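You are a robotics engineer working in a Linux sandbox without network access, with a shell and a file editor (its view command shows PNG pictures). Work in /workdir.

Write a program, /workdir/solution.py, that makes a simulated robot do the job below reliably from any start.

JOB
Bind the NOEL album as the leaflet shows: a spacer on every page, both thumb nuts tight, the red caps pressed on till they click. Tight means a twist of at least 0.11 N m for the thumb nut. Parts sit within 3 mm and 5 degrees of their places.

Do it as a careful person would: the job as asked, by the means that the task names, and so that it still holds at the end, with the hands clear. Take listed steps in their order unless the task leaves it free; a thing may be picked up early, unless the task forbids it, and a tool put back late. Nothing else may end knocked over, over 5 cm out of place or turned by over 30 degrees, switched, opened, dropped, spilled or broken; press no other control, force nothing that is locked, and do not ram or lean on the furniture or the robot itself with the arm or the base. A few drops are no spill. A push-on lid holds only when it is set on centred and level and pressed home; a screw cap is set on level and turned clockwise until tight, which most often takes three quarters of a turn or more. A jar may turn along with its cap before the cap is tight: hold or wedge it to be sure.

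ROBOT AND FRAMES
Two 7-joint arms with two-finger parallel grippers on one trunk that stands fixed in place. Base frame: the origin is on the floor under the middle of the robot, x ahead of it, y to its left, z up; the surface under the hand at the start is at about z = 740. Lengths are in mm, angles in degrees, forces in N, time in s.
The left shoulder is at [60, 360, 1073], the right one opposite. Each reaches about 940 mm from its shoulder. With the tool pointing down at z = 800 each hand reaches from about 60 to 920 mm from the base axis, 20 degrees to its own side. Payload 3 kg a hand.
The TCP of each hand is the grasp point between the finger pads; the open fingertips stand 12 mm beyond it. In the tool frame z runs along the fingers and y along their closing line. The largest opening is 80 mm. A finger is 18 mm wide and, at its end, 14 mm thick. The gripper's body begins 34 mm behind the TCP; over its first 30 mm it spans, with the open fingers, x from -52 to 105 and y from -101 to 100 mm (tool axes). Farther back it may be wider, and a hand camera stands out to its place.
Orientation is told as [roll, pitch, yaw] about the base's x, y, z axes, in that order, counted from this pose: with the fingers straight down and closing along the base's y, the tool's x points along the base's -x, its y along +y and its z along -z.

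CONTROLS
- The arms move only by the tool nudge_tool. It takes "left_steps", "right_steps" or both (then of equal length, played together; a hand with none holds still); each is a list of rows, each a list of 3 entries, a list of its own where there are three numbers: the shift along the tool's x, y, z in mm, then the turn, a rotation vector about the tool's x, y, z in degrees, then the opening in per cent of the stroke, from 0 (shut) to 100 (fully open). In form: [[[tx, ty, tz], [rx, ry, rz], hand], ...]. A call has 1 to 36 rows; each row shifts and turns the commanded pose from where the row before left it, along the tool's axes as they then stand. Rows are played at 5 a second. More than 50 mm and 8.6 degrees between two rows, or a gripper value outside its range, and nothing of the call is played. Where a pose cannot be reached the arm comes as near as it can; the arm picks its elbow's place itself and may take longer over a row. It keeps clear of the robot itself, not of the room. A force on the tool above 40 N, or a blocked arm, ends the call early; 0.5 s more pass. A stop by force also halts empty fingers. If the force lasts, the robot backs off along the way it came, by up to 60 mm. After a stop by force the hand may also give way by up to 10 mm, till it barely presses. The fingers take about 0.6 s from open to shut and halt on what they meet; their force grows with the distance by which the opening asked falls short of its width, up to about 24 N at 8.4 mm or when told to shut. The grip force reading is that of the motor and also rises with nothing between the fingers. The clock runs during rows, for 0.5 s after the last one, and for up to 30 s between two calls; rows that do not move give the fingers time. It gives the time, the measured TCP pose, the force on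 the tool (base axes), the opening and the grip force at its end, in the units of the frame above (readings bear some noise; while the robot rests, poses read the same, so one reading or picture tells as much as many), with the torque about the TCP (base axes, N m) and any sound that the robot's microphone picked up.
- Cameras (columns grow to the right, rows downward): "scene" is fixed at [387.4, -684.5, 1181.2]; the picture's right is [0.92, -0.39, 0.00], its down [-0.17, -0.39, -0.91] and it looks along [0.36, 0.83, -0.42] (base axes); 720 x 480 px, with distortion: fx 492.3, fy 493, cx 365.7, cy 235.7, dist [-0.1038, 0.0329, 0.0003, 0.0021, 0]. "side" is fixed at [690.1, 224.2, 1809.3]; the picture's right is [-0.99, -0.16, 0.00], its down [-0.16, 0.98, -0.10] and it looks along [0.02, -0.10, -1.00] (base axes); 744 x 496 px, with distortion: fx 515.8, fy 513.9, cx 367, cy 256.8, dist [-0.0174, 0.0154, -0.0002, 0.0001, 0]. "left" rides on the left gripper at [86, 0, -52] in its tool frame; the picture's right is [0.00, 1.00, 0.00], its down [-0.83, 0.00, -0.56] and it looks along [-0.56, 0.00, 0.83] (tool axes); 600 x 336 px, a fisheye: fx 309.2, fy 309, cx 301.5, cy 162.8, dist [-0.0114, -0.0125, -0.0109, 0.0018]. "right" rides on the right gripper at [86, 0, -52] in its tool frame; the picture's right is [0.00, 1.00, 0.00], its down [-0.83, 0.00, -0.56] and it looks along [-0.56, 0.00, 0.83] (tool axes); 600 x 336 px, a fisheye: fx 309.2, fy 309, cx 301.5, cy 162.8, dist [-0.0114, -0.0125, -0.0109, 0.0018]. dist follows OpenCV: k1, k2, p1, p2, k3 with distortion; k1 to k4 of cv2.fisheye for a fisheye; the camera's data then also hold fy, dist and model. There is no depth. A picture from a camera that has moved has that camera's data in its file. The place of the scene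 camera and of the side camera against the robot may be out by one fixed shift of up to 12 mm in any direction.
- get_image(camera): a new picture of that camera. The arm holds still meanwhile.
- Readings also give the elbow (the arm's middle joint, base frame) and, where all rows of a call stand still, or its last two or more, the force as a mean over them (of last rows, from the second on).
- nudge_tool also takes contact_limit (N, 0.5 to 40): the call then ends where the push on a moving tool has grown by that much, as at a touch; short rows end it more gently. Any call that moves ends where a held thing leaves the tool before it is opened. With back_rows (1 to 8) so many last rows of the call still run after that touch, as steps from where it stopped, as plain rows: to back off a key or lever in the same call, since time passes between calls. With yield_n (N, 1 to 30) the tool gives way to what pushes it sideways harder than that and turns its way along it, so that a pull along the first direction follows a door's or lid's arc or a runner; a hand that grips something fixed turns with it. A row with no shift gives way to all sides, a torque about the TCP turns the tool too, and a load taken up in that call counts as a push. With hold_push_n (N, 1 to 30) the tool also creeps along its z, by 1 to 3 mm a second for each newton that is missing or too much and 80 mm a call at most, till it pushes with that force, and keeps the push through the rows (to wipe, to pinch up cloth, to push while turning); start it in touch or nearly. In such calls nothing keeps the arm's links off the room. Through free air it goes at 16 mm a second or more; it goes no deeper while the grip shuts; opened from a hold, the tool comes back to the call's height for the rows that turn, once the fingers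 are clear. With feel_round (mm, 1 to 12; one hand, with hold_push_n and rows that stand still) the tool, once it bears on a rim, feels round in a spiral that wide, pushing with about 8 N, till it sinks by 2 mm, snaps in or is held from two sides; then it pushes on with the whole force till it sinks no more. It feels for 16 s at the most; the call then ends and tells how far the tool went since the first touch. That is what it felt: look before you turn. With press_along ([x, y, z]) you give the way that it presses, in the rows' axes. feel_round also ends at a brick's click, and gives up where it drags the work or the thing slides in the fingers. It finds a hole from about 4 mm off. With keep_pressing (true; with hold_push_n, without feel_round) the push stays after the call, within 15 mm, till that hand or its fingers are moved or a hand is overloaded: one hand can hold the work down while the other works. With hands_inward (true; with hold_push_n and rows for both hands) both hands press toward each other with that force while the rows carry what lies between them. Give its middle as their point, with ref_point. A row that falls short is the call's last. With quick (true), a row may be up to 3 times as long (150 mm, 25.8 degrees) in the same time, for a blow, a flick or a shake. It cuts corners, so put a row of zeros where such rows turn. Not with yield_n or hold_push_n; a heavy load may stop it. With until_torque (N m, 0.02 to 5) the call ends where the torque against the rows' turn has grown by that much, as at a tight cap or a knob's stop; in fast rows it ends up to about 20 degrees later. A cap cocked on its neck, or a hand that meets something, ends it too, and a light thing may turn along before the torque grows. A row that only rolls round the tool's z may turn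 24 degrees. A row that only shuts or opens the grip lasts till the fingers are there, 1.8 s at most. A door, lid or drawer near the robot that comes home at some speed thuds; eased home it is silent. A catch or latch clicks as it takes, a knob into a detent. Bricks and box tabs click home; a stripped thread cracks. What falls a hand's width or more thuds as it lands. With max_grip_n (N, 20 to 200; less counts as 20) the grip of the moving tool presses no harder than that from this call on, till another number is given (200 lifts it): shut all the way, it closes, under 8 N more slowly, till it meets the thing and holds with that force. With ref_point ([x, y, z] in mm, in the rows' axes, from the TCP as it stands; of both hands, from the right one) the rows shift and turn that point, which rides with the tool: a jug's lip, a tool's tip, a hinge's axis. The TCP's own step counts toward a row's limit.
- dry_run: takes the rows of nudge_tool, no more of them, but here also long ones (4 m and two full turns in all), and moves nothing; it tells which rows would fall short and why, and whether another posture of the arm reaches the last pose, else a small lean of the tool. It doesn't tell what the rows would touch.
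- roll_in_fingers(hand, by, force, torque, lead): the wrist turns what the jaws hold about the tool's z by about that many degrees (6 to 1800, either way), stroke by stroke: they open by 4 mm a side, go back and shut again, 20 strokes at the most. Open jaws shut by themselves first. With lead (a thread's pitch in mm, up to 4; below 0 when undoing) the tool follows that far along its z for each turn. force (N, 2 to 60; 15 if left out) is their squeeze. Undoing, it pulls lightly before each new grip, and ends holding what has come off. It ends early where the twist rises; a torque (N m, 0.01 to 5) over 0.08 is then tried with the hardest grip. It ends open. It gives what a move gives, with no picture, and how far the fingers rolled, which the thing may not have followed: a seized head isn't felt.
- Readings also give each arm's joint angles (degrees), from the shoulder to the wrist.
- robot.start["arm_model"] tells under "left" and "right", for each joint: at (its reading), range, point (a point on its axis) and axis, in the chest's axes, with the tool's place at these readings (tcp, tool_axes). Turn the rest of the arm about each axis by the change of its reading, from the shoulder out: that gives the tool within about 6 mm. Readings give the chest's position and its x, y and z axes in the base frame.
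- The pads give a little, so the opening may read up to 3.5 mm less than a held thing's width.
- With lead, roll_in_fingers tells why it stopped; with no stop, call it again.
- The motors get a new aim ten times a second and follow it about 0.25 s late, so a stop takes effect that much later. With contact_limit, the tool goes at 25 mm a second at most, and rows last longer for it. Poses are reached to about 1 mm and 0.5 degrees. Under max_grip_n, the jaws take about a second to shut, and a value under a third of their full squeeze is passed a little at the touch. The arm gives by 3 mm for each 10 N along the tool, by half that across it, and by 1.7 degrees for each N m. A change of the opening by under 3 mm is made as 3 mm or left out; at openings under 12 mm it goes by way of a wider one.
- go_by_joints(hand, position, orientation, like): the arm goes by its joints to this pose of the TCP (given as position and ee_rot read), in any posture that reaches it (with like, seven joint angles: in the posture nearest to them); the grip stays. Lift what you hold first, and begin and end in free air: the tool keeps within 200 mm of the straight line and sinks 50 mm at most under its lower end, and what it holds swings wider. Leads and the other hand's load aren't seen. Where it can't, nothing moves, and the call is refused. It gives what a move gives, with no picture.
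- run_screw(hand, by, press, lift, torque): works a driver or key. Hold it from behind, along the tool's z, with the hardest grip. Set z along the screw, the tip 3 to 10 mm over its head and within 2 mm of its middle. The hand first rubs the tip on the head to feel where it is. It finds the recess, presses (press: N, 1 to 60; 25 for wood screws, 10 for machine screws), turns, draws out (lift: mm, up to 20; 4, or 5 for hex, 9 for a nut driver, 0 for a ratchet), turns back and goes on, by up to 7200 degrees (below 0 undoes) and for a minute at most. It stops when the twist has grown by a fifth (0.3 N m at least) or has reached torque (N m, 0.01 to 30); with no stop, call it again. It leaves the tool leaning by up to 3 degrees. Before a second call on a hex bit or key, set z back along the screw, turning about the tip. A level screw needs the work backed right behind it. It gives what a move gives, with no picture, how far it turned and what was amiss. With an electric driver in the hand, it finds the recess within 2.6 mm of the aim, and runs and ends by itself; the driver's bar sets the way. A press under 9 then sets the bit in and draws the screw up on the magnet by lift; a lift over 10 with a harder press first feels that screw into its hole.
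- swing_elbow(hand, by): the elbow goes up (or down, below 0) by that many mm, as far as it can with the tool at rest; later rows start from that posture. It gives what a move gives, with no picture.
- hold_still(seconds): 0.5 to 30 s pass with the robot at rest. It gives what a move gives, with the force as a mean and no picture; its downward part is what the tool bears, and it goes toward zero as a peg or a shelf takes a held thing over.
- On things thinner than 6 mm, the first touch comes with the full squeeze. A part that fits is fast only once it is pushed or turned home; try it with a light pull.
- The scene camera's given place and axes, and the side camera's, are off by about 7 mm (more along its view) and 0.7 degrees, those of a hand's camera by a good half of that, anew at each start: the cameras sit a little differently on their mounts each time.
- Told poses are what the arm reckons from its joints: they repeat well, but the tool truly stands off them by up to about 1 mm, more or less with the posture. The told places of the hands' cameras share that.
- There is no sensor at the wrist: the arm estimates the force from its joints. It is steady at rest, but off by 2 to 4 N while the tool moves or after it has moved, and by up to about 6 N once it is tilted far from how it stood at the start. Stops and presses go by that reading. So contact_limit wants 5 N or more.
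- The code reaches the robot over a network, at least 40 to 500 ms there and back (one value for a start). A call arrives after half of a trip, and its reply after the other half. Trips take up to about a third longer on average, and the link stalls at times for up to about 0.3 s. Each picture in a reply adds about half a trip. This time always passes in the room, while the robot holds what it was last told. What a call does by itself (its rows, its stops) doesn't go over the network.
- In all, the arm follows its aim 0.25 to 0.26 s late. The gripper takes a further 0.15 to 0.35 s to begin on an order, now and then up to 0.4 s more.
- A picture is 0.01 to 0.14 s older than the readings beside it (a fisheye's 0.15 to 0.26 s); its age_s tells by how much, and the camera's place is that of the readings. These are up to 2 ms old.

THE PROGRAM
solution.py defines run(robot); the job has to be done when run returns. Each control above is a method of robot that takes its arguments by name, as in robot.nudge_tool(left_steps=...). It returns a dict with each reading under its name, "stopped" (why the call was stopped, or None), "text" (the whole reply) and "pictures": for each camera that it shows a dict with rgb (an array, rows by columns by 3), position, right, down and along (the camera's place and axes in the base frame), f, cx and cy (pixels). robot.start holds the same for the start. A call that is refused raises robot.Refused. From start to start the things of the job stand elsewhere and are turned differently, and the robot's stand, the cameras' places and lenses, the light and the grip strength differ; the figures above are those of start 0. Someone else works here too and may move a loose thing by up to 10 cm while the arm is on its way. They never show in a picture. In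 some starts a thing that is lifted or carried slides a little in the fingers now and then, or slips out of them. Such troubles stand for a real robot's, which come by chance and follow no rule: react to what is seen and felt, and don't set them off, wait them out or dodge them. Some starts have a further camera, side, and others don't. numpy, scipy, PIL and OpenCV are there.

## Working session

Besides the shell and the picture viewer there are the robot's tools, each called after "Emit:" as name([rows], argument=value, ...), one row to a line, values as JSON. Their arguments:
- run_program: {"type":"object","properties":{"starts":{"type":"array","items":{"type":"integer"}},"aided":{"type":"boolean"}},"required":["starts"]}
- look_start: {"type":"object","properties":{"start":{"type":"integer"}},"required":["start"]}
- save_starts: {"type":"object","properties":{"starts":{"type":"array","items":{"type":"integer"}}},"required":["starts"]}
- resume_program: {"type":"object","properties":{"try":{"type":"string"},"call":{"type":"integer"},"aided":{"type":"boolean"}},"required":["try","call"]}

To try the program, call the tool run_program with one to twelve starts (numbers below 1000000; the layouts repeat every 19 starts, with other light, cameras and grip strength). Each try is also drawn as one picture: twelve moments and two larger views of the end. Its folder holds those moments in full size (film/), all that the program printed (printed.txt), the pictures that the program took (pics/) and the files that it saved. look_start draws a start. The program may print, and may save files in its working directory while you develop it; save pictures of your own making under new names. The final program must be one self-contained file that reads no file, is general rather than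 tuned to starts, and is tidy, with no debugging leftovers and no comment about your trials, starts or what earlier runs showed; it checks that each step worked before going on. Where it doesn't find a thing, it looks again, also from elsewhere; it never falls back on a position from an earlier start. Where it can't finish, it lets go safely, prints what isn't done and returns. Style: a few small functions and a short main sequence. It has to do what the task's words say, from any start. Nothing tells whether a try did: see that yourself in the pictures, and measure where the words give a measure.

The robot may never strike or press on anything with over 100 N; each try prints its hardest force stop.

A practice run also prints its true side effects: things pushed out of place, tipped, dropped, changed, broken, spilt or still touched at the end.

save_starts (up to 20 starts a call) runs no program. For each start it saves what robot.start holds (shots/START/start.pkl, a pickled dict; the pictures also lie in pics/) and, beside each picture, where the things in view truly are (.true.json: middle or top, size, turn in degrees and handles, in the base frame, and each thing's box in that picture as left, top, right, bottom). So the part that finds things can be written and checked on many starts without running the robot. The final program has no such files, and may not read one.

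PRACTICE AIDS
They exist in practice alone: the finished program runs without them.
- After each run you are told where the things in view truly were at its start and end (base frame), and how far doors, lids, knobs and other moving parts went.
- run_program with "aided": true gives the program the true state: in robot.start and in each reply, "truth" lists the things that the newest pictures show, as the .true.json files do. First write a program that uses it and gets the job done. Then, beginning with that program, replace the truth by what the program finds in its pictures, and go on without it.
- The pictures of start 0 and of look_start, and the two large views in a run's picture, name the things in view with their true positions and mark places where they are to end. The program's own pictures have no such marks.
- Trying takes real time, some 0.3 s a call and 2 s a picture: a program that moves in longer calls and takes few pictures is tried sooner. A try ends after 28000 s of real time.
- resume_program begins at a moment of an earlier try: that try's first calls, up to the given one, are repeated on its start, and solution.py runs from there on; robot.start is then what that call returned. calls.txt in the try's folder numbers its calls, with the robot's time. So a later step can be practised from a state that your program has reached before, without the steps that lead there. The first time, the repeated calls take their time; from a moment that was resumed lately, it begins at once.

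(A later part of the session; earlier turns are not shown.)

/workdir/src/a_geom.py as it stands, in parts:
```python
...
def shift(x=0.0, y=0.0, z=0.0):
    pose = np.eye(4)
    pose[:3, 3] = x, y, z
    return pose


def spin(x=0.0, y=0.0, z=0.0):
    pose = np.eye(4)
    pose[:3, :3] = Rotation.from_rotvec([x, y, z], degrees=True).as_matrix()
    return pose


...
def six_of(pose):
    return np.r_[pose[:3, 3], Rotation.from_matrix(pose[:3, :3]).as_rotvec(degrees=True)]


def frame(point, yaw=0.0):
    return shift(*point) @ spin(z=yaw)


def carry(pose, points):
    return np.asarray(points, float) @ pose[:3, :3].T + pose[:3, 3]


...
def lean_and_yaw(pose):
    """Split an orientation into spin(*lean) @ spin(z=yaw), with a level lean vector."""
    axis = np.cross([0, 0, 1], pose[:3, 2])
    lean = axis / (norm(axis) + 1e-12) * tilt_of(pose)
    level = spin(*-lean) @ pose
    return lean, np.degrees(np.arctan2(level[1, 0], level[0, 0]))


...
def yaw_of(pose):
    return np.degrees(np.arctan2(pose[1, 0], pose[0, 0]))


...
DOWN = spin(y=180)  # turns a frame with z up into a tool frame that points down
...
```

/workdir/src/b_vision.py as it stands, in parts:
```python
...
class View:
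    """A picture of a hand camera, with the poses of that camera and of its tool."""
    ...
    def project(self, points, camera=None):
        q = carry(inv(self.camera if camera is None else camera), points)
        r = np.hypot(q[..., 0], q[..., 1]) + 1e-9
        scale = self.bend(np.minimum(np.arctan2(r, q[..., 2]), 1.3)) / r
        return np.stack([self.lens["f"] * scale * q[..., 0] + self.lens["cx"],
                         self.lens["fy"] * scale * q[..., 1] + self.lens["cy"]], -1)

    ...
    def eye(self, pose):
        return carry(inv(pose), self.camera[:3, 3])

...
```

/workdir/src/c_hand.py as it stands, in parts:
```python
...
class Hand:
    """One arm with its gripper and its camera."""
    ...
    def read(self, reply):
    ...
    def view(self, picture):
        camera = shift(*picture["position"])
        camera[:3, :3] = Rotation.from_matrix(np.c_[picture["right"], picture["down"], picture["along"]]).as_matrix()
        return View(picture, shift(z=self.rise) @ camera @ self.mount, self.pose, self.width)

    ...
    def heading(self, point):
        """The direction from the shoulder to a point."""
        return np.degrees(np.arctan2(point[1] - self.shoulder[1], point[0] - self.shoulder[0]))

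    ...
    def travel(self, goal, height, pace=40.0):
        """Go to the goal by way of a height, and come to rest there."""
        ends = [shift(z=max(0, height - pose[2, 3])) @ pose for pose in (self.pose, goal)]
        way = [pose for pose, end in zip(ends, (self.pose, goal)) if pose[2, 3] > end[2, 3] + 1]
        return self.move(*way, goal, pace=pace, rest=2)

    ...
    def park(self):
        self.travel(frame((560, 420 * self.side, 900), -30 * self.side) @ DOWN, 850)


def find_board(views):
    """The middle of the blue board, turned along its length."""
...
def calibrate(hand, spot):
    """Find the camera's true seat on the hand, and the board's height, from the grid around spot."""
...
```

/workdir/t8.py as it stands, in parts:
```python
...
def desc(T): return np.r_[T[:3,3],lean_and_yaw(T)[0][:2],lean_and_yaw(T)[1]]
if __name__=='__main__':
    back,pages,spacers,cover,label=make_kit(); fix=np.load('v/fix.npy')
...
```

```bash
cd /workdir; sed -e 's/stopped in row \([0-9]*\) (left hand): /STOP\1 /; s/; the commanded pose[^[]*/ /' runs/007_start0/printed.txt | cut -c1-200 | head -70; ls runs/007_start0 | head -50 | tr '\n' ' '
```

```text
-90.0909703820349 [-5.84 -1.89  3.37 -0.16  0.15 -0.1 ] 1.717225286799021
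-90.00218893193718 [ 0.37 -0.83 -1.65  0.    0.31  0.08] 0.23344578313526654 39.2579550743103
back [810.44 239.85 747.69  -0.24   0.22 -90.16] 0.7772319671860113
page L seen [840.4  523.24 755.84  -0.31  -0.01 -90.08] 0.83
 width 59.0 None
 in hand [ 0.47  0.6  -0.76  0.58 -0.5  -0.01] 0.69
 in hand [ 0.22  0.06  2.55  0.08  3.57 -0.04] 0.67
 posts [810.76 240.15 747.63  -0.     0.01 -90.16] 0.63
 miss [-0.71  0.03 -0.04 -0.03  0.57  0.13] [0.5 0.1 1.9]
 engage None [-0.61  0.63 -7.14 -0.03  0.57  0.13] [1.2 1.8 1.5]
 in hand [ 0.01 -0.05 -0.06  0.18  0.05 -0.04] 0.64
 down None [-0.13 -0.54 24.81  0.27 -0.14  0.15] [2.2 0.3 1. ]
 down None [-0.06  0.11 14.84 -0.23  0.17 -0.38] [2.5 0.2 0.9]
 down None [-0.3   0.24  6.87 -0.13 -0.43  0.23] [1.2 1.4 2.5]
 down None [-0.04  0.61  7.08 -0.03 -0.03  0.03] [-0.2  2.8  5.3]
 down None [-0.04  0.7   7.08  0.07 -0.03 -0.06] [0.6 2.4 8. ]
 down None [ 0.06  0.7   6.98  0.07 -0.03 -0.06] [ 2.5  1.8 10.6]
 down None [ 0.06  0.71  6.98  0.17 -0.04 -0.06] [ 4.5  1.  12.9]
 down None [-0.04  0.59  6.68 -0.33 -0.03  0.02] [ 2.4  1.7 15. ]
 down None [-0.07  0.44  7.04  0.27  0.16  0.05] [ 6.4  1.5 16.7]
 down None [-0.08  0.24  7.12  0.27  0.26  0.05] [ 4.7  1.7 19.6]
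 down None [ 0.36  0.09  6.28 -0.53 -0.03  0.11] [ 2.9  1.8 22.6]
 down None [ 0.46 -0.    6.48 -0.23 -0.03  0.02] [ 2.2  1.7 23.4]
 down None [ 0.45 -0.01  6.46 -0.33  0.07  0.02] [-0.4  1.2 27.4]
 down None [ 0.46  0.    6.58  0.07 -0.03 -0.06] [-0.7  0.5 28.5]
 down None [ 0.46  0.19  6.48 -0.03 -0.03 -0.07] [-2.8 -0.4 31.6]
 down None [ 0.37  0.19  6.5  -0.03 -0.13 -0.07] [-0.3 -1.3 32.5]
 down None [ 0.32  0.21  6.72 -0.03  0.27  0.03] [-2.1 -0.5 36.4]
 down STOP2 the force on the tool passed its limit at 42 N (the readings are from after the stop) [ 0.21  1.    7.2  -0.23  0.37  0.02] [-1.4  1.2  3.2]
 lies [-0.65  1.65  0.84 -0.29 -0.49 -0.23] 0.73 [([811.0, 137.0, 752.0], -90.0, 0), ([840.0, -140.0, 756.0], -90.0, 0), ([750.0, 405.0, 756.0], -90.0, 0), ([750.0, -125.0, 756.0], -90.0, 0)] 117.4
spacer seen [680.49 226.44 757.37  -0.15   0.03 -90.07] 0.96
 width 59.7 None
 in hand [ 0.46  0.11 -0.4   0.03  0.46 -0.13] 0.82
 in hand [-0.06  0.22  0.56 -0.04 -0.11 -0.06] 0.8
 posts [811.85 240.25 748.15   0.     0.01 -90.37] 0.68
 miss [-0.16 -0.02  0.19  0.06 -0.01 -0.09] [1.  0.5 0.1]
 engage None [ 0.24 -0.12 -6.91  0.06 -0.01 -0.09] [ 0.1 -0.7  1.3]
 in hand [-0.47 -0.45 -0.19 -0.06  0.21  0.02] 0.67
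 down None [ 0.04 -0.22 25.79  0.06 -0.01 -0.09] [ 1.2  0.5 -0.2]
 down None [-0.47 -0.22 15.59  0.06 -0.01  0.41] [0.9 0.5 0.4]
 down None [-0.46 -0.02 10.99  0.06 -0.01 -0.09] [-0.1  2.5  1.8]
 down None [ 0.43 -0.11 10.39  0.16  0.09 -0.09] [-0.2  1.8  2.9]
 lies [ 0.11  0.83  0.6   0.01 -0.31  0.03] 0.73 [([811.0, 239.0, 753.0], -90.0, 0), ([680.0, 165.0, 755.0], -90.0, 0), ([680.0, 105.0, 755.0], -90.0, 0), ([680.0, 45.0, 755.0], -90.0, 0)] 163.8
page E seen [839.01 -55.78 756.42   0.13   0.04 -90.04] 0.88
 width 59.2 None
 in hand [ 0.27 -3.96  0.02 -0.41  0.03  2.31] 0.72
page E seen [680.65 200.97 759.95  -0.12   0.16 -89.99] 0.81
 width 59.0 None
 in hand [ 0.76  1.43 -0.19  0.45 -0.34 -0.29] 0.66
 in hand [-0.15 -0.17 -0.1   0.03  0.04  0.04] 0.68
 posts [810.44 239.85 747.69   0.     0.   -90.16] 0.0
 miss [-0.75 -0.07  0.79 -0.07 -0.01 -0.18] [ 0.1  0.4 -1.8]
 engage None [-1.01  0.04 -4.25  0.23  0.49  0.02] [0.5 0.6 5.6]
 in hand [ 0.13  0.2   1.09 -0.01  0.92 -0.06] 0.66
 down None [-0.07  0.74 30.31  0.33  0.09  0.22] [-1.8  4.2  7.9]
 down STOP4 the force on the tool changed by as much as was asked [ 0.06  1.08 30.47 -0.17 -0.21  0.22] [-0.4  2.1  2.8]
 lies [-0.1  -1.48  2.68 -0.3  -0.52  0.04] 0.35 [([815.0, 137.0, 752.0], -90.0, 0), ([810.0, 153.0, 774.0], -90.0, 9), ([752.0, 404.0, 756.0], -90.0, 0), ([757.0, -126.0, 756.0], -89.0, 0)] 241.4
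spacer seen [686.    45.3  757.21   0.     0.01 -89.57] 0.96
 width 59.7 None
 in hand [ 0.79  0.98 -0.14  0.06 -0.35 -0.05] 0.82
 in hand [-0.66  0.33  0.38 -0.02  0.02 -0.  ] 0.84
 posts [809.79 239.84 747.12   0.     0.   -89.96] 0.38
 miss [0.14 0.3  1.97 1.93 0.06 0.03] [ 2.4  0.1 19.9]
 engage STOP5 the force on the tool changed by as much as was asked [-0.56  0.65  2.08  2.43  0.06  0.03] [-0.6 -0.5  2. ]
 in hand [ 0.06 -0.13 -0.17 -0.07  0.46 -0.05] 0.8
 down STOP5 the force on the tool changed by as much as was asked [-0.99  1.73 45.86  1.23  0.27  0.23] [ 0.2 -0.3  1. ]
 lies [-2.92 -0.18 -1.53 -0.67 -0.54  0.9 ] 0.4 [([814.0, 239.0, 753.0], -89.0, 0), ([684.0, 164.0, 755.0], -90.0, 0), ([685.0, 104.0, 755.0], -90.0, 0), ([812.0, 238.0, 788.0], -89.0, 9)] 278.4
page O seen [751.8  475.29 755.74  -0.15   0.12 -89.68] 0.76
 width 59.0 None
 in hand [-0.01  0.59 -0.01  0.31 -0.47 -0.08] 0.74
001_back.pkl 002_over.pkl 003_held.pkl 004_posts.pkl 005_aligned.pkl 006_held.pkl 007_done.pkl 008_over.pkl 009_held.pkl 010_posts.pkl 011_aligned.pkl 012_held.pkl 013_done.pkl 014_over.pkl 015_held.pkl 016_over.pkl 017_held.pkl 018_posts.pkl 019_aligned.pkl 020_held.pkl 021_done.pkl 022_over.pkl 023_held.pkl 024_posts.pkl 025_aligned.pkl 026_held.pkl 027_done.pkl 028_over.pkl 029_held.pkl 030_posts.pkl 031_aligned.pkl 032_held.pkl 033_done.pkl 034_over.pkl 035_held.pkl 036_posts.pkl 037_aligned.pkl 038_held.pkl 039_done.pkl 040_over.pkl 041_held.pkl 042_over.pkl 043_held.pkl 044_posts.pkl 045_aligned.pkl 046_held.pkl 047_done.pkl 048_over.pkl 049_held.pkl 050_posts.pkl 
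```

View /workdir/runs/007_start0/film.png

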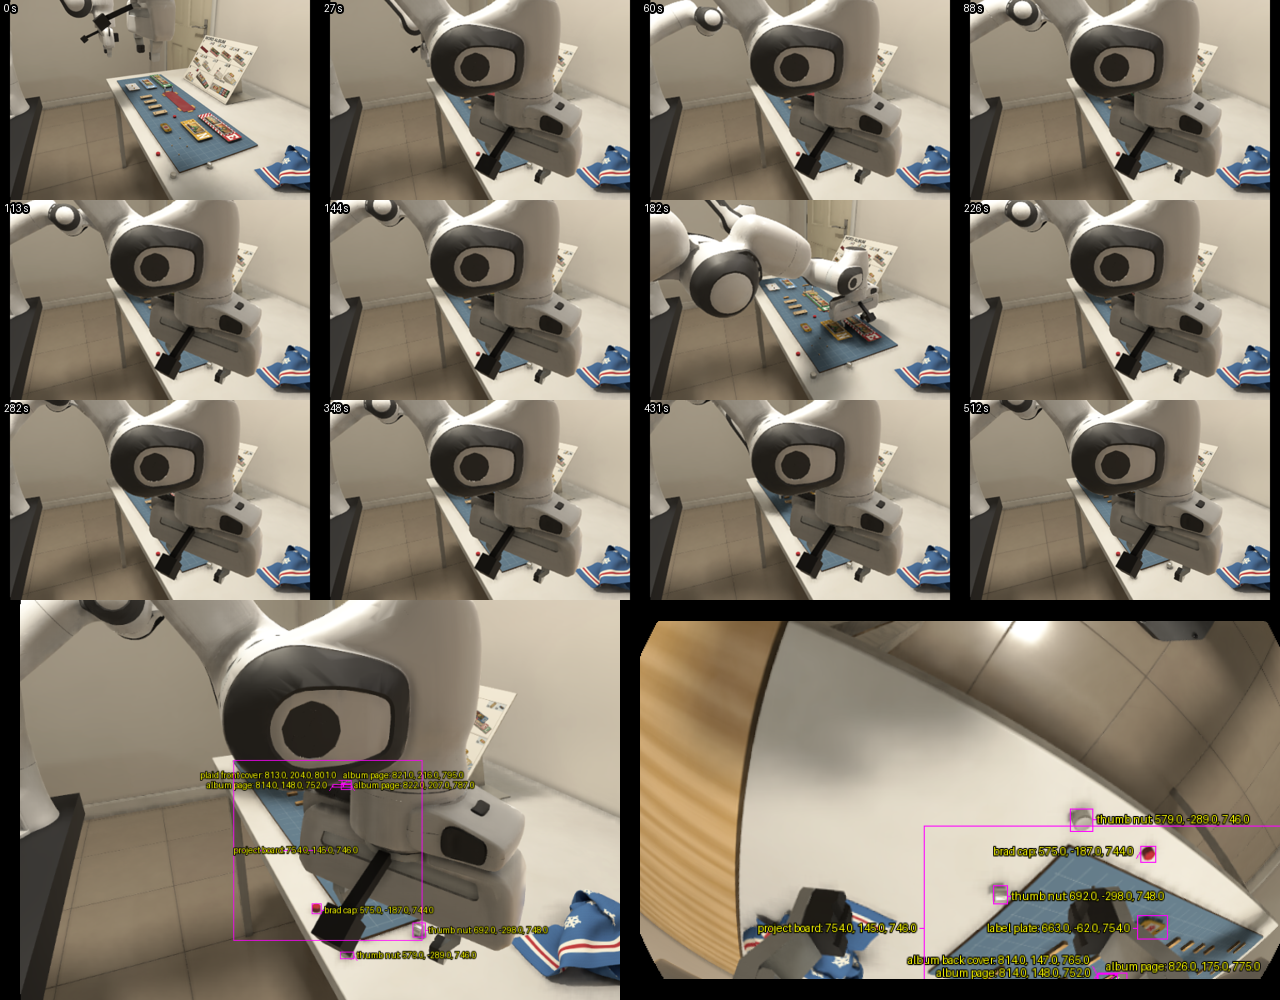

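```bash
cd /workdir; cat > dv.py <<'E'
import pickle,time,sys,glob
exec(open('/workdir/src/a_geom.py').read()); exec(open('/workdir/src/b_vision.py').read())
np.set_printoptions(precision=2,suppress=True,linewidth=170)
def load(f):
    r=pickle.load(open(glob.glob(f)[0],'rb')); return View(r['lens'],r['camera'],r['tool'],r['width'])
def bright(v): return (np.clip(v.rgb/np.percentile(v.rgb,98),0,1)**0.7*255).astype(np.uint8)
def draw(v,pairs=(),s=2):
    im=cv2.resize(bright(v),None,fx=s,fy=s,interpolation=cv2.INTER_CUBIC)
    for model,pose in pairs:
        for u in v.project(carry(pose,model(v.eye(pose))[:,:3])): cv2.circle(im,tuple(((u+0.5)*s-0.5).round().astype(int)),1,(255,0,255),-1)
    return im
def desc(T): return np.r_[T[:3,3],lean_and_yaw(T)[0][:2],lean_and_yaw(T)[1]]
def sheet(ims,cols,out='/workdir/v/a.png',names=None):
    ims=[np.ascontiguousarray(i) for i in ims]
    for i,n in zip(ims,names or []): cv2.putText(i,n,(5,14),0,0.5,(255,255,0),1)
    h=max(i.shape[0] for i in ims); w=max(i.shape[1] for i in ims)
    ims=[cv2.copyMakeBorder(i,0,h-i.shape[0],0,w-i.shape[1],0) for i in ims]
    while len(ims)%cols: ims.append(ims[0]*0)
    cv2.imwrite(out,np.vstack([np.hstack(ims[i:i+cols]) for i in range(0,len(ims),cols)])[...,::-1])
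if __name__=='__main__':
    run,cols,s=sys.argv[1],int(sys.argv[2]),float(sys.argv[3])
    fs=[glob.glob(f'/workdir/runs/{run}*/{int(n):03d}_*.pkl')[0] for n in sys.argv[4:]]
    sheet([draw(load(f),(),s) for f in fs],cols,names=[f.split('/')[-1][:-4] for f in fs])
E
python3 dv.py 007 3 1 1 4 5 6 7 10 11 13 15 18 19 20; head -c 1500 runs/007_start0/calls.txt
```

```text
1 2.9 s nudge_tool
2 5.8 s nudge_tool
3 6.3 s get_image
4 9.6 s nudge_tool
5 10.0 s get_image
6 13.3 s nudge_tool
7 13.7 s get_image
8 17.0 s nudge_tool
9 17.4 s get_image
10 20.6 s nudge_tool
11 21.0 s get_image
12 27.1 s nudge_tool
13 31.2 s nudge_tool
14 31.6 s get_image
15 34.0 s nudge_tool
16 34.4 s get_image
17 37.9 s nudge_tool
18 38.3 s get_image
19 41.5 s nudge_tool
20 41.8 s get_image
21 45.1 s nudge_tool
22 45.4 s get_image
23 52.1 s nudge_tool
24 55.8 s nudge_tool
25 56.1 s get_image
26 60.4 s nudge_tool
27 60.8 s get_image
28 62.6 s nudge_tool
29 64.9 s nudge_tool
30 66.2 s nudge_tool
31 68.4 s nudge_tool
32 70.7 s nudge_tool
33 71.0 s get_image
34 75.2 s nudge_tool
35 75.5 s get_image
36 78.2 s nudge_tool
37 79.4 s nudge_tool
38 80.7 s nudge_tool
39 82.0 s nudge_tool
40 83.2 s nudge_tool
41 84.6 s nudge_tool
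42 84.9 s get_image
43 87.6 s nudge_tool
44 88.0 s get_image
45 90.5 s nudge_tool
46 92.5 s nudge_tool
47 94.7 s nudge_tool
48 96.0 s nudge_tool
49 97.2 s nudge_tool
50 98.4 s nudge_tool
51 99.6 s nudge_tool
52 100.9 s nudge_tool
53 102.2 s nudge_tool
54 103.4 s nudge_tool
55 104.7 s nudge_tool
56 106.0 s nudge_tool
57 107.2 s nudge_tool
58 108.5 s nudge_tool
59 109.7 s nudge_tool
60 111.0 s nudge_tool
61 112.2 s nudge_tool
62 113.4 s nudge_tool
63 114.9 s nudge_tool
64 117.4 s nudge_tool
65 117.7 s get_image
66 121.2 s nudge_tool
67 121.6 s get_image
68 123.3 s nudge_tool
69 125.5 s nudge_tool
70 126.8 s nudge_tool
71 128.1 s nudge_tool
72 129.3 s nudge_too
```

View /workdir/v/a.png

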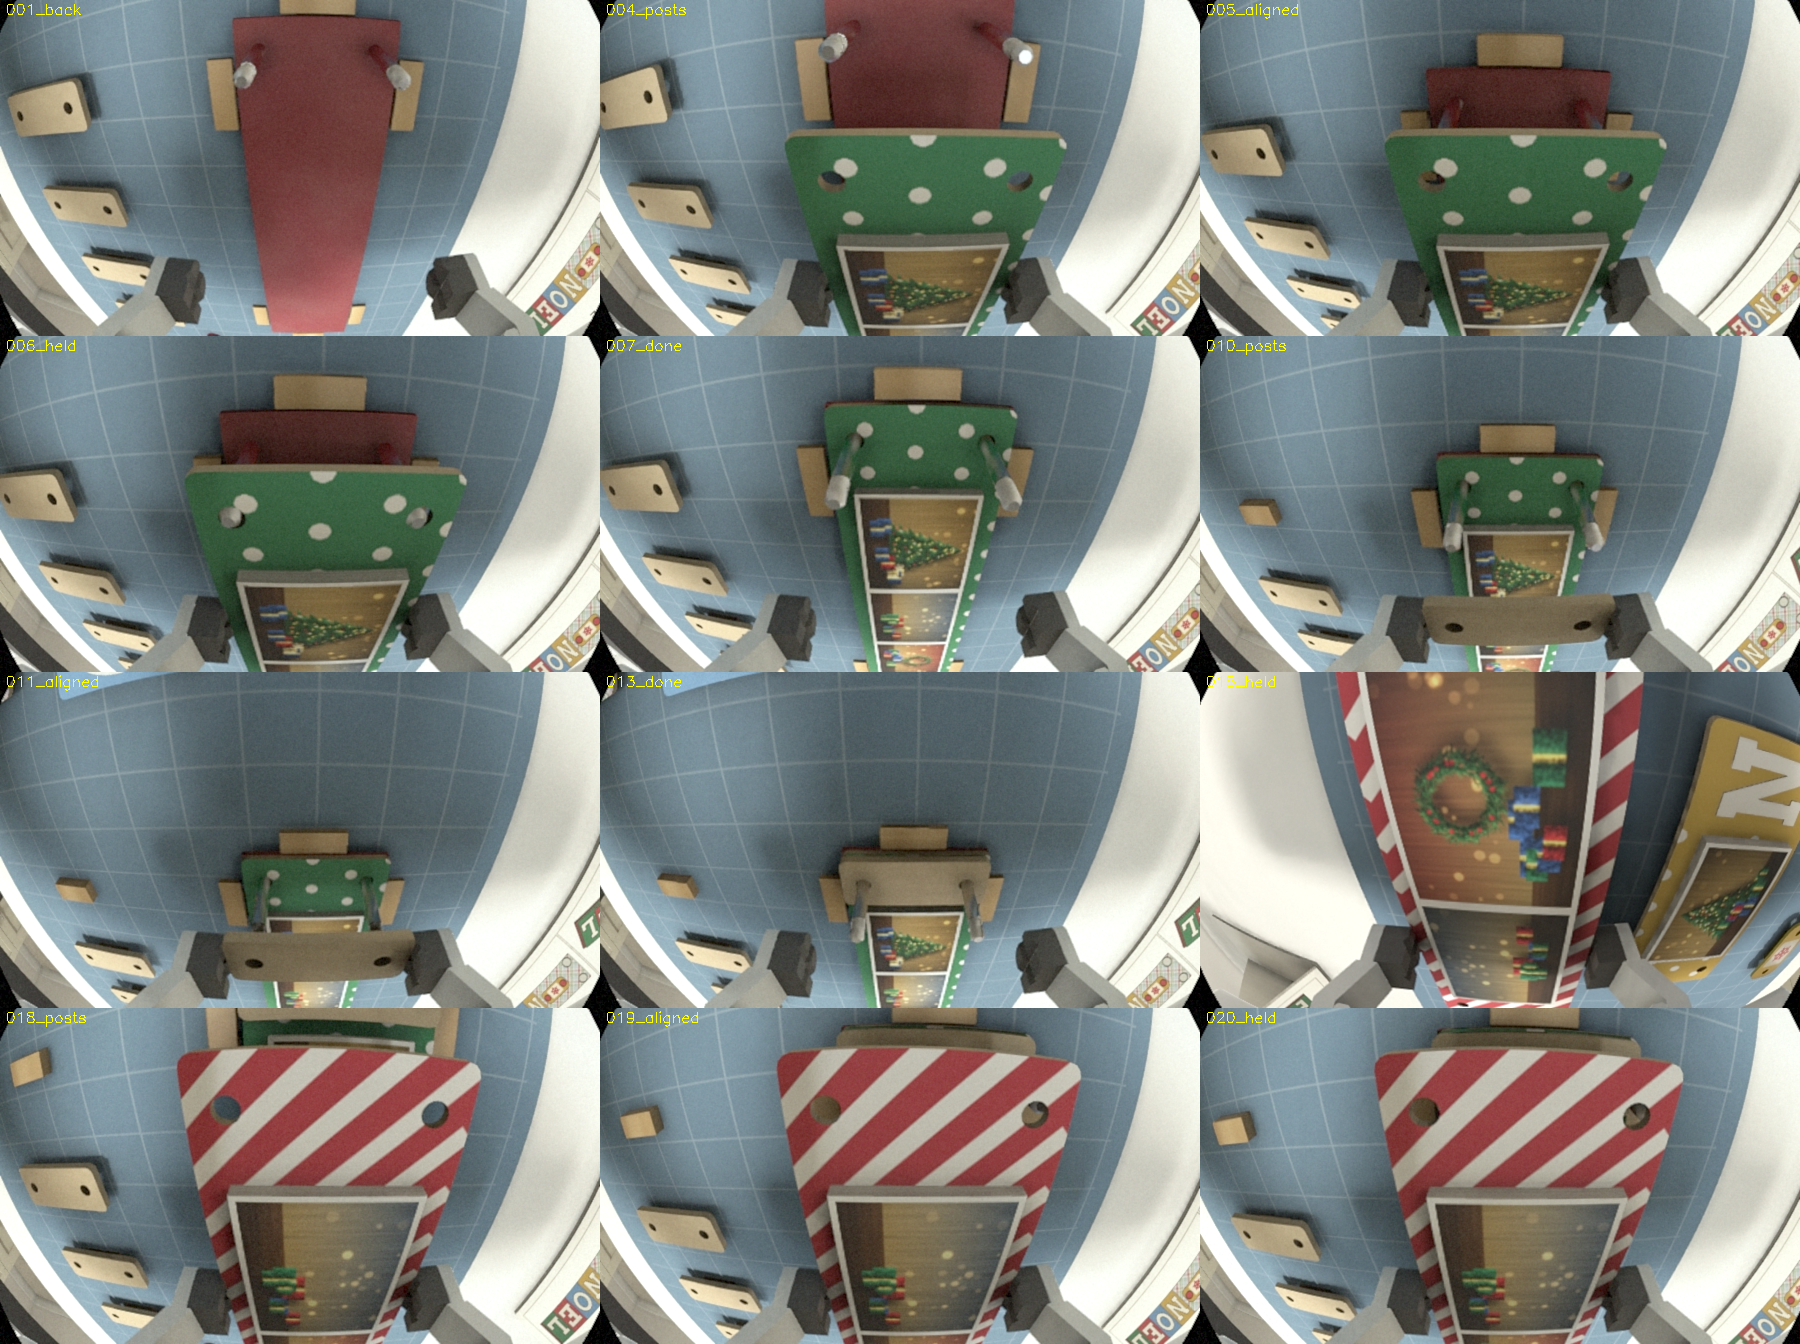

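```bash
cd /workdir; cat > t11.py <<'E'
from dv import *
def plan(v,c,half,z,res=0.2):
    im,ok,pts=v.plan(frame((*c,z)),half,res); im=(np.clip(im/np.percentile(im,98),0,1)**0.7*255).astype(np.uint8)
    for k in range(-200,201,10):
        i=int((k+half[0])/res); j=int((k+half[1])/res)
        if 0<=i<im.shape[0]: im[i,:12 if k else 40]=(255,0,255)
        if 0<=j<im.shape[1]: im[:12 if k else 40,j]=(255,0,255)
    return im
R='runs/007_start0/'
ims=[plan(load(R+'010_*'),(680,225),(30,30),753),plan(load(R+'018_*'),(685,225),(30,30),753),plan(load(R+'001_*'),(810,235),(50,40),749),plan(load(R+'011_*'),(810,235),(50,40),749),
 plan(load(R+'003_*'),(840,420),(60,120),753,0.5),plan(load(R+'029_*'),(800,420),(100,130),753,0.6),plan(load(R+'045_*'),(800,400),(130,160),753,0.7),plan(load(R+'047_*'),(800,400),(130,160),753,0.7)]
sheet(ims,4)
E
python3 t11.py; grep -A3 -E "page (O|N) seen" runs/007_start0/printed.txt | cut -c1-120
```

```text
page O seen [751.8  475.29 755.74  -0.15   0.12 -89.68] 0.76
 width 59.0 None
 in hand [-0.01  0.59 -0.01  0.31 -0.47 -0.08] 0.74
 in hand [-0.33 -0.09 -0.01  0.02  0.59  0.03] 0.72
--
page N seen [755.99 -71.86 756.08  -0.07  -0.09 -89.46] 0.82
 width 59.0 None
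 in hand [-0.24 -1.19 -0.14  0.45  0.16 -0.  ] 0.72
page N seen [681.58 130.21 756.17   0.06   0.12 -90.5 ] 0.84
 width 59.0 None
 in hand [-0.36  0.71 -0.43  0.35 -0.65  0.15] 0.74
 in hand [ 0.54  0.09  2.95 -0.07  4.77 -0.03] 0.71
```

View /workdir/v/a.png

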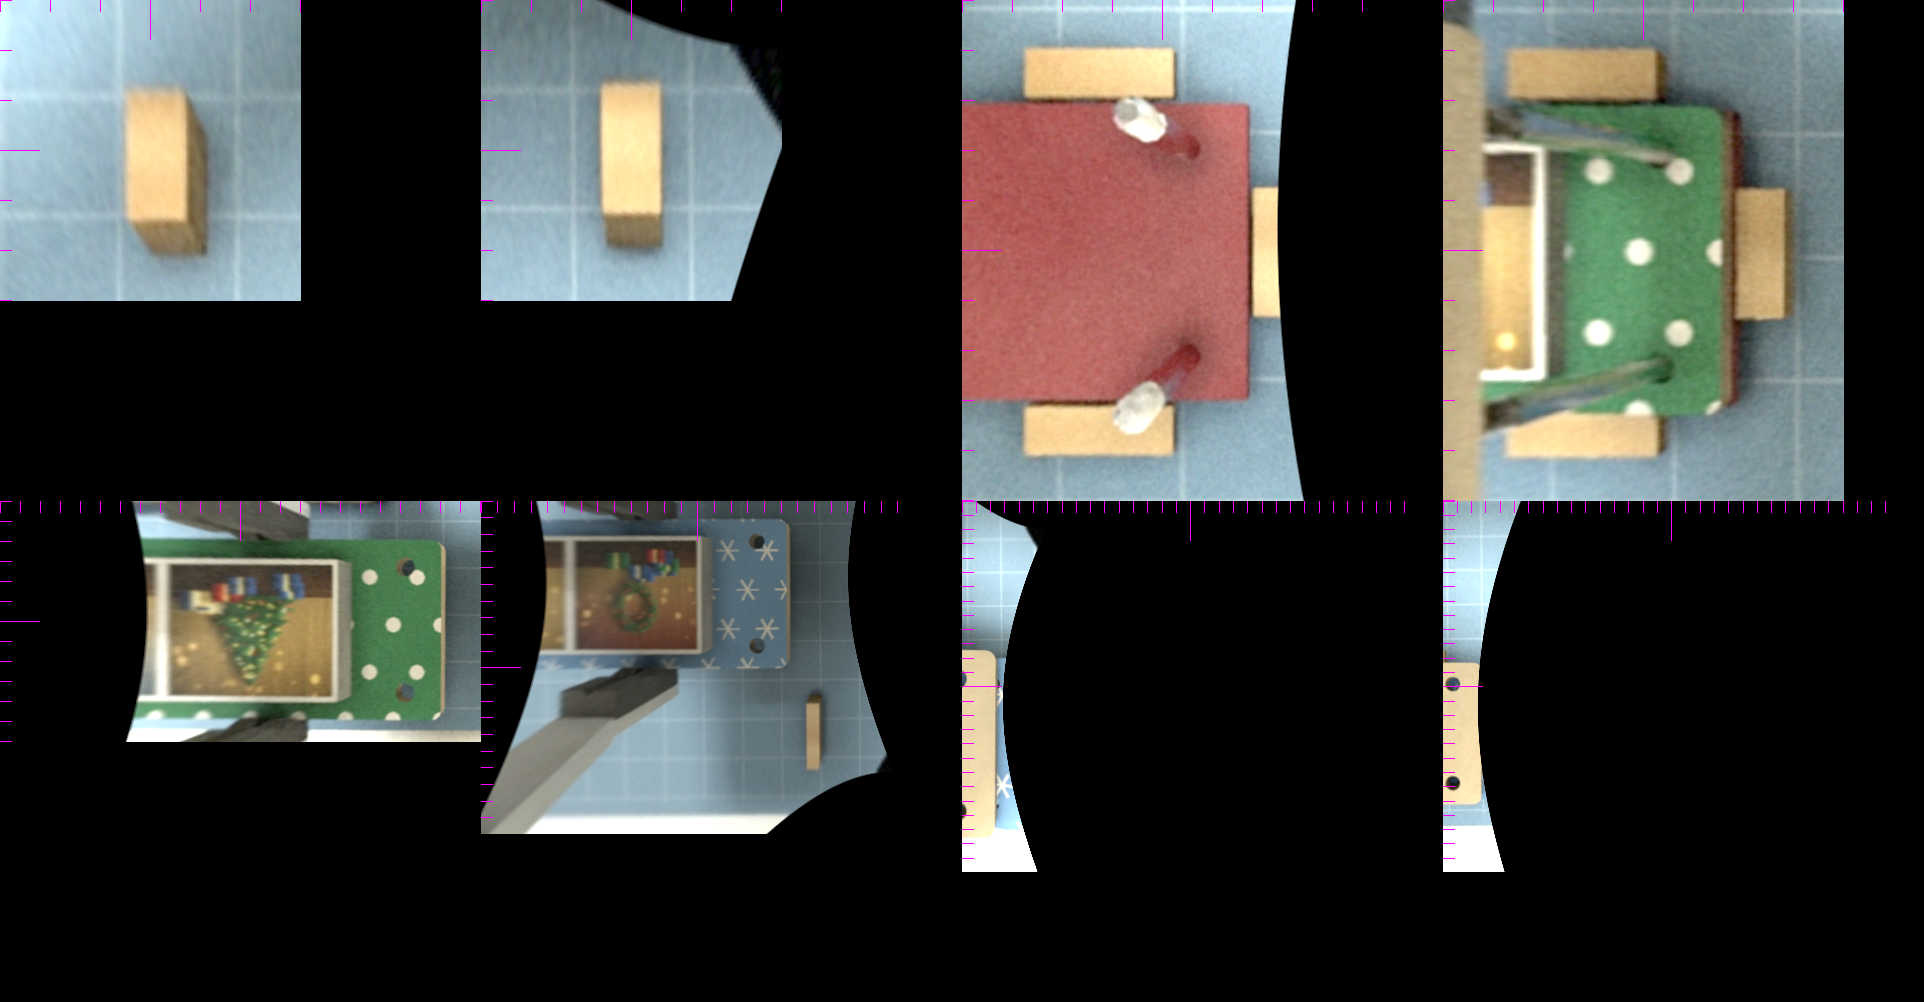

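```bash
cd /workdir; cat > src/e6.py <<'E'

import pickle, time
np.set_printoptions(precision=2,suppress=True,linewidth=170)
N=[0]
def look(h,tag):
    v=h.look(); N[0]+=1
    pickle.dump(dict(lens=v.lens,camera=v.camera,tool=v.tool,width=h.width),open(f'{N[0]:03d}_{tag}.pkl','wb'))
    return v
def run(robot):
    t0=time.time(); print('start',time.strftime('%H:%M:%S'))
    L,R=Hand(robot,'left'),Hand(robot,'right')
    board=find_board([h.view(robot.start['pictures'][h.name]) for h in (L,R)])
    if np.sin(np.radians(yaw_of(board)))>0: board=board@spin(z=180)
    R.park(); truth=[]
    for h in (L,R):
        y=calibrate(h,board@shift(-150*h.side,-35)); print(h.name,round(y,2),six_of(h.mount),round(h.rise,2))
        for v in (110,340):
            p=carry(board,[-v*h.side,-10,234]); h.travel(frame(p,180)@spin(y=25)@DOWN,900); look(h,'survey')
            truth+=robot.get_image(camera=h.name)['truth'] if 0 else []
        if h is L: h.park()
    truth=robot.start['truth']+R.reply['truth']
    seen=[]
    for t in truth:
        if ('nut' in t['name'] or 'cap' in t['name']) and t['centre'] not in [s['centre'] for s in seen]: seen.append(t)
    pickle.dump(seen,open('truth.pkl','wb'))
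    for t in seen:
        g=frame(np.add(t['centre'],[0,0,38]),R.heading(t['centre'])+150)@spin(y=15)@DOWN
        R.opening=45; R.travel(g,835); look(R,t['name'].split()[1])
    print('end',time.strftime('%H:%M:%S'),round(time.time()-t0))
E
cat src/a_geom.py src/b_vision.py src/c_hand.py src/e6.py > solution.py
```

```text
(no output)
```

Emit:
run_program(starts=[1,5,9,11,12,3], aided=true)

```text
start 1: the program ran to its end; ended at 62 s after 38 calls; force stops 0; side effects: none; picture: runs/008_start1/film.png
truly, at the start (base frame, mm): album page middle [840.0, 320.0, 756.0], turned -90.0 degrees; spacer strip middle [680.0, 125.0, 755.0], turned -90.0 degrees; album page middle [840.0, -240.0, 756.0], turned -90.0 degrees; spacer strip middle [680.0, 65.0, 755.0], turned -90.0 degrees; album page middle [750.0, 305.0, 756.0], turned -90.0 degrees; spacer strip middle [680.0, 5.0, 755.0], turned -90.0 degrees; album page middle [750.0, -225.0, 756.0], turned -90.0 degrees; spacer strip middle [680.0, -55.0, 755.0], turned -90.0 degrees; plaid front cover middle [655.0, 285.0, 758.0], turned -90.0 degrees; label plate middle [655.0, -170.0, 754.0], turned -90.0 degrees; thumb nut middle [687.0, -347.0, 752.0], turned 52.0 degrees; brad cap middle [593.0, -280.0, 744.0], turned 67.0 degrees; thumb nut middle [714.0, -90.0, 752.0], turned -164.0 degrees; brad cap middle [652.0, -369.0, 750.0], turned -147.0 degrees; project board middle [750.0, 35.0, 746.0], turned -90.0 degrees
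truly, at the end (base frame, mm): album page middle [840.0, 320.0, 756.0], turned -90.0 degrees; spacer strip middle [680.0, 125.0, 755.0], turned -90.0 degrees; album page middle [840.0, -240.0, 756.0], turned -90.0 degrees; spacer strip middle [680.0, 65.0, 755.0], turned -90.0 degrees; album page middle [750.0, 305.0, 756.0], turned -90.0 degrees; spacer strip middle [680.0, 5.0, 755.0], turned -90.0 degrees; album page middle [750.0, -225.0, 756.0], turned -90.0 degrees; spacer strip middle [680.0, -55.0, 755.0], turned -90.0 degrees; plaid front cover middle [655.0, 285.0, 758.0], turned -90.0 degrees; label plate middle [655.0, -170.0, 754.0], turned -90.0 degrees; thumb nut middle [763.0, -324.0, 752.0], turned 55.0 degrees; brad cap middle [593.0, -280.0, 744.0], turned 67.0 degrees; thumb nut middle [714.0, -90.0, 752.0], turned -164.0 degrees; brad cap middle [652.0, -369.0, 750.0], turned -147.0 degrees; tea towel middle [922.0, -545.0, 761.0], its own corners [[1003.0, -654.0, 748.0], [925.0, -631.0, 748.0], [803.0, -463.0, 741.0], [987.0, -578.0, 773.0]], 20% lying open; project board middle [750.0, 35.0, 746.0], turned -90.0 degrees
start 05:08:27
left -90.04 [-1.26 -1.98  6.4  -0.14 -0.19 -0.14] 0.86
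right -90.08 [-1.52  7.21  5.49  0.12 -0.21  0.26] -0.18
end 05:09:30 63

start 5: the program ran to its end; ended at 75 s after 38 calls; force stops 0; side effects: none; picture: runs/008_start5/film.png
truly, at the start (base frame, mm): album page middle [840.0, 270.0, 756.0], turned -90.0 degrees; spacer strip middle [680.0, 75.0, 755.0], turned -90.0 degrees; album page middle [840.0, -290.0, 756.0], turned -90.0 degrees; spacer strip middle [680.0, 15.0, 755.0], turned -90.0 degrees; album page middle [750.0, 255.0, 756.0], turned -90.0 degrees; spacer strip middle [680.0, -45.0, 755.0], turned -90.0 degrees; album page middle [750.0, -275.0, 756.0], turned -90.0 degrees; spacer strip middle [680.0, -105.0, 755.0], turned -90.0 degrees; plaid front cover middle [655.0, 235.0, 758.0], turned -90.0 degrees; label plate middle [655.0, -220.0, 754.0], turned -90.0 degrees; thumb nut middle [575.0, -321.0, 746.0], turned -147.0 degrees; brad cap middle [737.0, -408.0, 750.0], turned 127.0 degrees; thumb nut middle [698.0, -383.0, 752.0], turned 36.0 degrees; brad cap middle [695.0, -202.0, 750.0], turned 145.0 degrees; project board middle [750.0, -15.0, 746.0], turned -90.0 degrees; album back cover middle [810.0, -15.0, 765.0], turned -90.0 degrees
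truly, at the end (base frame, mm): album page middle [840.0, 270.0, 756.0], turned -90.0 degrees; spacer strip middle [680.0, 75.0, 755.0], turned -90.0 degrees; album page middle [840.0, -290.0, 756.0], turned -90.0 degrees; spacer strip middle [680.0, 15.0, 755.0], turned -90.0 degrees; album page middle [750.0, 255.0, 756.0], turned -90.0 degrees; spacer strip middle [680.0, -45.0, 755.0], turned -90.0 degrees; album page middle [750.0, -275.0, 756.0], turned -90.0 degrees; spacer strip middle [680.0, -105.0, 755.0], turned -90.0 degrees; plaid front cover middle [655.0, 235.0, 758.0], turned -90.0 degrees; label plate middle [655.0, -220.0, 754.0], turned -90.0 degrees; thumb nut middle [575.0, -321.0, 746.0], turned -147.0 degrees; brad cap middle [737.0, -408.0, 750.0], turned 127.0 degrees; thumb nut middle [698.0, -383.0, 752.0], turned 36.0 degrees; brad cap middle [695.0, -202.0, 750.0], turned 145.0 degrees; project board middle [750.0, -15.0, 746.0], turned -90.0 degrees; album back cover middle [810.0, -15.0, 765.0], turned -90.0 degrees
start 05:08:29
left -89.93 [ 0.13  0.55 -1.48  0.03 -0.57  0.14] 0.28
right -89.83 [ 2.18 -1.93  1.39 -0.06  0.44 -0.28] -0.13
end 05:09:41 71

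start 9: the program ran to its end; ended at 63 s after 38 calls; force stops 0; side effects: none; picture: runs/008_start9/film.png
truly, at the start (base frame, mm): album page middle [840.0, 320.0, 756.0], turned -90.0 degrees; spacer strip middle [680.0, 125.0, 755.0], turned -90.0 degrees; album page middle [840.0, -240.0, 756.0], turned -90.0 degrees; spacer strip middle [680.0, 65.0, 755.0], turned -90.0 degrees; album page middle [750.0, 305.0, 756.0], turned -90.0 degrees; spacer strip middle [680.0, 5.0, 755.0], turned -90.0 degrees; album page middle [750.0, -225.0, 756.0], turned -90.0 degrees; spacer strip middle [680.0, -55.0, 755.0], turned -90.0 degrees; plaid front cover middle [655.0, 285.0, 758.0], turned -90.0 degrees; label plate middle [655.0, -170.0, 754.0], turned -90.0 degrees; thumb nut middle [742.0, -59.0, 752.0], turned -151.0 degrees; brad cap middle [728.0, -105.0, 750.0], turned -135.0 degrees; thumb nut middle [615.0, -291.0, 752.0], turned 131.0 degrees; brad cap middle [650.0, -357.0, 750.0], turned 134.0 degrees
truly, at the end (base frame, mm): album page middle [840.0, 320.0, 756.0], turned -90.0 degrees; spacer strip middle [680.0, 125.0, 755.0], turned -90.0 degrees; album page middle [840.0, -240.0, 756.0], turned -90.0 degrees; spacer strip middle [680.0, 65.0, 755.0], turned -90.0 degrees; album page middle [750.0, 305.0, 756.0], turned -90.0 degrees; spacer strip middle [680.0, 5.0, 755.0], turned -90.0 degrees; album page middle [750.0, -225.0, 756.0], turned -90.0 degrees; spacer strip middle [680.0, -55.0, 755.0], turned -90.0 degrees; plaid front cover middle [655.0, 285.0, 758.0], turned -90.0 degrees; label plate middle [655.0, -170.0, 754.0], turned -90.0 degrees; thumb nut middle [742.0, -59.0, 752.0], turned -151.0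 degrees; brad cap middle [728.0, -105.0, 750.0], turned -135.0 degrees; thumb nut middle [615.0, -291.0, 752.0], turned 131.0 degrees; brad cap middle [650.0, -357.0, 750.0], turned 134.0 degrees; tea towel middle [922.0, -545.0, 761.0], its own corners [[1003.0, -654.0, 748.0], [925.0, -631.0, 748.0], [803.0, -463.0, 741.0], [987.0, -578.0, 773.0]], 20% lying open; project board middle [750.0, 35.0, 746.0], turned -90.0 degrees
start 05:08:29
left -90.14 [ 0.79  2.09  4.35 -0.6   0.11 -0.5 ] 0.57
right -90.02 [-3.    0.65 -8.52 -0.22  0.19  0.15] -0.56
end 05:09:32 62

start 11: the program ran to its end; ended at 77 s after 38 calls; force stops 0; side effects: none; picture: runs/008_start11/film.png
truly, at the start (base frame, mm): album page middle [840.0, 320.0, 756.0], turned -90.0 degrees; spacer strip middle [680.0, 125.0, 755.0], turned -90.0 degrees; album page middle [840.0, -240.0, 756.0], turned -90.0 degrees; spacer strip middle [680.0, 65.0, 755.0], turned -90.0 degrees; album page middle [750.0, 305.0, 756.0], turned -90.0 degrees; spacer strip middle [680.0, 5.0, 755.0], turned -90.0 degrees; album page middle [750.0, -225.0, 756.0], turned -90.0 degrees; spacer strip middle [680.0, -55.0, 755.0], turned -90.0 degrees; plaid front cover middle [655.0, 285.0, 758.0], turned -90.0 degrees; label plate middle [655.0, -170.0, 754.0], turned -90.0 degrees; thumb nut middle [578.0, -309.0, 746.0], turned 75.0 degrees; brad cap middle [744.0, -108.0, 750.0], turned 112.0 degrees; thumb nut middle [586.0, -380.0, 748.0], turned -75.0 degrees; brad cap middle [782.0, -333.0, 750.0], turned 77.0 degrees; project board middle [750.0, 35.0, 746.0], turned -90.0 degrees; album back cover middle [810.0, 35.0, 765.0], turned -90.0 degrees
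truly, at the end (base frame, mm): album page middle [840.0, 320.0, 756.0], turned -90.0 degrees; spacer strip middle [680.0, 125.0, 755.0], turned -90.0 degrees; album page middle [840.0, -240.0, 756.0], turned -90.0 degrees; spacer strip middle [680.0, 65.0, 755.0], turned -90.0 degrees; album page middle [750.0, 305.0, 756.0], turned -90.0 degrees; spacer strip middle [680.0, 5.0, 755.0], turned -90.0 degrees; album page middle [750.0, -225.0, 756.0], turned -90.0 degrees; spacer strip middle [680.0, -55.0, 755.0], turned -90.0 degrees; plaid front cover middle [655.0, 285.0, 758.0], turned -90.0 degrees; label plate middle [655.0, -170.0, 754.0], turned -90.0 degrees; thumb nut middle [578.0, -309.0, 746.0], turned 75.0 degrees; brad cap middle [744.0, -108.0, 750.0], turned 112.0 degrees; thumb nut middle [586.0, -380.0, 748.0], turned -75.0 degrees; brad cap middle [782.0, -333.0, 750.0], turned 77.0 degrees; tea towel middle [922.0, -545.0, 761.0], its own corners [[1003.0, -654.0, 748.0], [925.0, -631.0, 748.0], [803.0, -463.0, 741.0], [987.0, -578.0, 773.0]], 20% lying open; project board middle [750.0, 35.0, 746.0], turned -90.0 degrees
start 05:08:42
left -89.97 [-0.99 -5.64 -2.46 -0.23  0.08 -0.02] 0.39
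right -90.07 [ 2.28  1.9  -1.52 -0.12  0.19 -0.22] 0.02
end 05:09:56 74

start 12: the program ran to its end; ended at 66 s after 38 calls; force stops 0; side effects: none; picture: runs/008_start12/film.png
truly, at the start (base frame, mm): album page middle [840.0, 320.0, 756.0], turned -90.0 degrees; spacer strip middle [680.0, 125.0, 755.0], turned -90.0 degrees; album page middle [840.0, -240.0, 756.0], turned -90.0 degrees; spacer strip middle [680.0, 65.0, 755.0], turned -90.0 degrees; album page middle [750.0, 305.0, 756.0], turned -90.0 degrees; spacer strip middle [680.0, 5.0, 755.0], turned -90.0 degrees; album page middle [750.0, -225.0, 756.0], turned -90.0 degrees; spacer strip middle [680.0, -55.0, 755.0], turned -90.0 degrees; plaid front cover middle [655.0, 285.0, 758.0], turned -90.0 degrees; label plate middle [655.0, -170.0, 754.0], turned -90.0 degrees; thumb nut middle [643.0, -308.0, 752.0], turned -13.0 degrees; brad cap middle [817.0, -112.0, 750.0], turned 63.0 degrees; thumb nut middle [733.0, -56.0, 752.0], turned -172.0 degrees; brad cap middle [574.0, -392.0, 744.0], turned 54.0 degrees; project board middle [750.0, 35.0, 746.0], turned -90.0 degrees
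truly, at the end (base frame, mm): album page middle [840.0, 320.0, 756.0], turned -90.0 degrees; spacer strip middle [680.0, 125.0, 755.0], turned -90.0 degrees; album page middle [840.0, -240.0, 756.0], turned -90.0 degrees; spacer strip middle [680.0, 65.0, 755.0], turned -90.0 degrees; album page middle [750.0, 305.0, 756.0], turned -90.0 degrees; spacer strip middle [680.0, 5.0, 755.0], turned -90.0 degrees; album page middle [750.0, -225.0, 756.0], turned -90.0 degrees; spacer strip middle [680.0, -55.0, 755.0], turned -90.0 degrees; plaid front cover middle [655.0, 285.0, 758.0], turned -90.0 degrees; label plate middle [655.0, -170.0, 754.0], turned -90.0 degrees; thumb nut middle [643.0, -308.0, 752.0], turned -13.0 degrees; brad cap middle [817.0, -112.0, 750.0], turned 63.0 degrees; thumb nut middle [733.0, -56.0, 752.0], turned -172.0 degrees; brad cap middle [574.0, -392.0, 744.0], turned 54.0 degrees; tea towel middle [922.0, -545.0, 761.0], its own corners [[1003.0, -654.0, 748.0], [925.0, -631.0, 748.0], [803.0, -463.0, 741.0], [987.0, -578.0, 773.0]], 20% lying open
start 05:08:29
left -89.7 [ 0.98  3.06  1.45 -0.39  0.23 -0.27] 0.85
right -90.18 [ 0.39  0.16  4.19 -0.06  0.07 -0.02] 0.49
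end 05:09:35 66

start 3: the program ran to its end; ended at 60 s after 38 calls; force stops 0; side effects: none; picture: runs/008_start3/film.png
truly, at the start (base frame, mm): album page middle [840.0, 420.0, 756.0], turned -90.0 degrees; spacer strip middle [680.0, 225.0, 755.0], turned -90.0 degrees; album page middle [840.0, -140.0, 756.0], turned -90.0 degrees; spacer strip middle [680.0, 165.0, 755.0], turned -90.0 degrees; album page middle [750.0, 405.0, 756.0], turned -90.0 degrees; spacer strip middle [680.0, 105.0, 755.0], turned -90.0 degrees; album page middle [750.0, -125.0, 756.0], turned -90.0 degrees; spacer strip middle [680.0, 45.0, 755.0], turned -90.0 degrees; plaid front cover middle [655.0, 385.0, 758.0], turned -90.0 degrees; label plate middle [655.0, -70.0, 754.0], turned -90.0 degrees; thumb nut middle [779.0, -4.0, 752.0], turned -167.0 degrees; brad cap middle [702.0, -226.0, 750.0], turned 0.0 degrees; thumb nut middle [636.0, -299.0, 746.0], turned 19.0 degrees; brad cap middle [583.0, -303.0, 744.0], turned -29.0 degrees; project board middle [750.0, 135.0, 746.0], turned -90.0 degrees; album back cover middle [810.0, 135.0, 765.0], turned -90.0 degrees
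truly, at the end (base frame, mm): album page middle [840.0, 420.0, 756.0], turned -90.0 degrees; spacer strip middle [680.0, 225.0, 755.0], turned -90.0 degrees; album page middle [840.0, -140.0, 756.0], turned -90.0 degrees; spacer strip middle [680.0, 165.0, 755.0], turned -90.0 degrees; album page middle [750.0, 405.0, 756.0], turned -90.0 degrees; spacer strip middle [680.0, 105.0, 755.0], turned -90.0 degrees; album page middle [750.0, -125.0, 756.0], turned -90.0 degrees; spacer strip middle [680.0, 45.0, 755.0], turned -90.0 degrees; plaid front cover middle [655.0, 385.0, 758.0], turned -90.0 degrees; label plate middle [655.0, -70.0, 754.0], turned -90.0 degrees; thumb nut middle [779.0, -4.0, 752.0], turned -167.0 degrees; brad cap middle [702.0, -226.0, 750.0], turned 0.0 degrees; thumb nut middle [636.0, -299.0, 746.0], turned 19.0 degrees; brad cap middle [583.0, -303.0, 744.0], turned -29.0 degrees; tea towel middle [922.0, -445.0, 761.0], its own corners [[1003.0, -554.0, 748.0], [925.0, -531.0, 748.0], [803.0, -363.0, 741.0], [987.0, -478.0, 773.0]], 20% lying open; project board middle [750.0, 135.0, 746.0], turned -90.0 degrees
start 05:08:43
left -90.11 [ 0.6   0.94 -0.66 -0.44 -0.11  0.04] 0.6
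right -89.96 [-0.03  3.26  2.04 -0.21 -0.09 -0.09] -0.48
end 05:09:43 59
```

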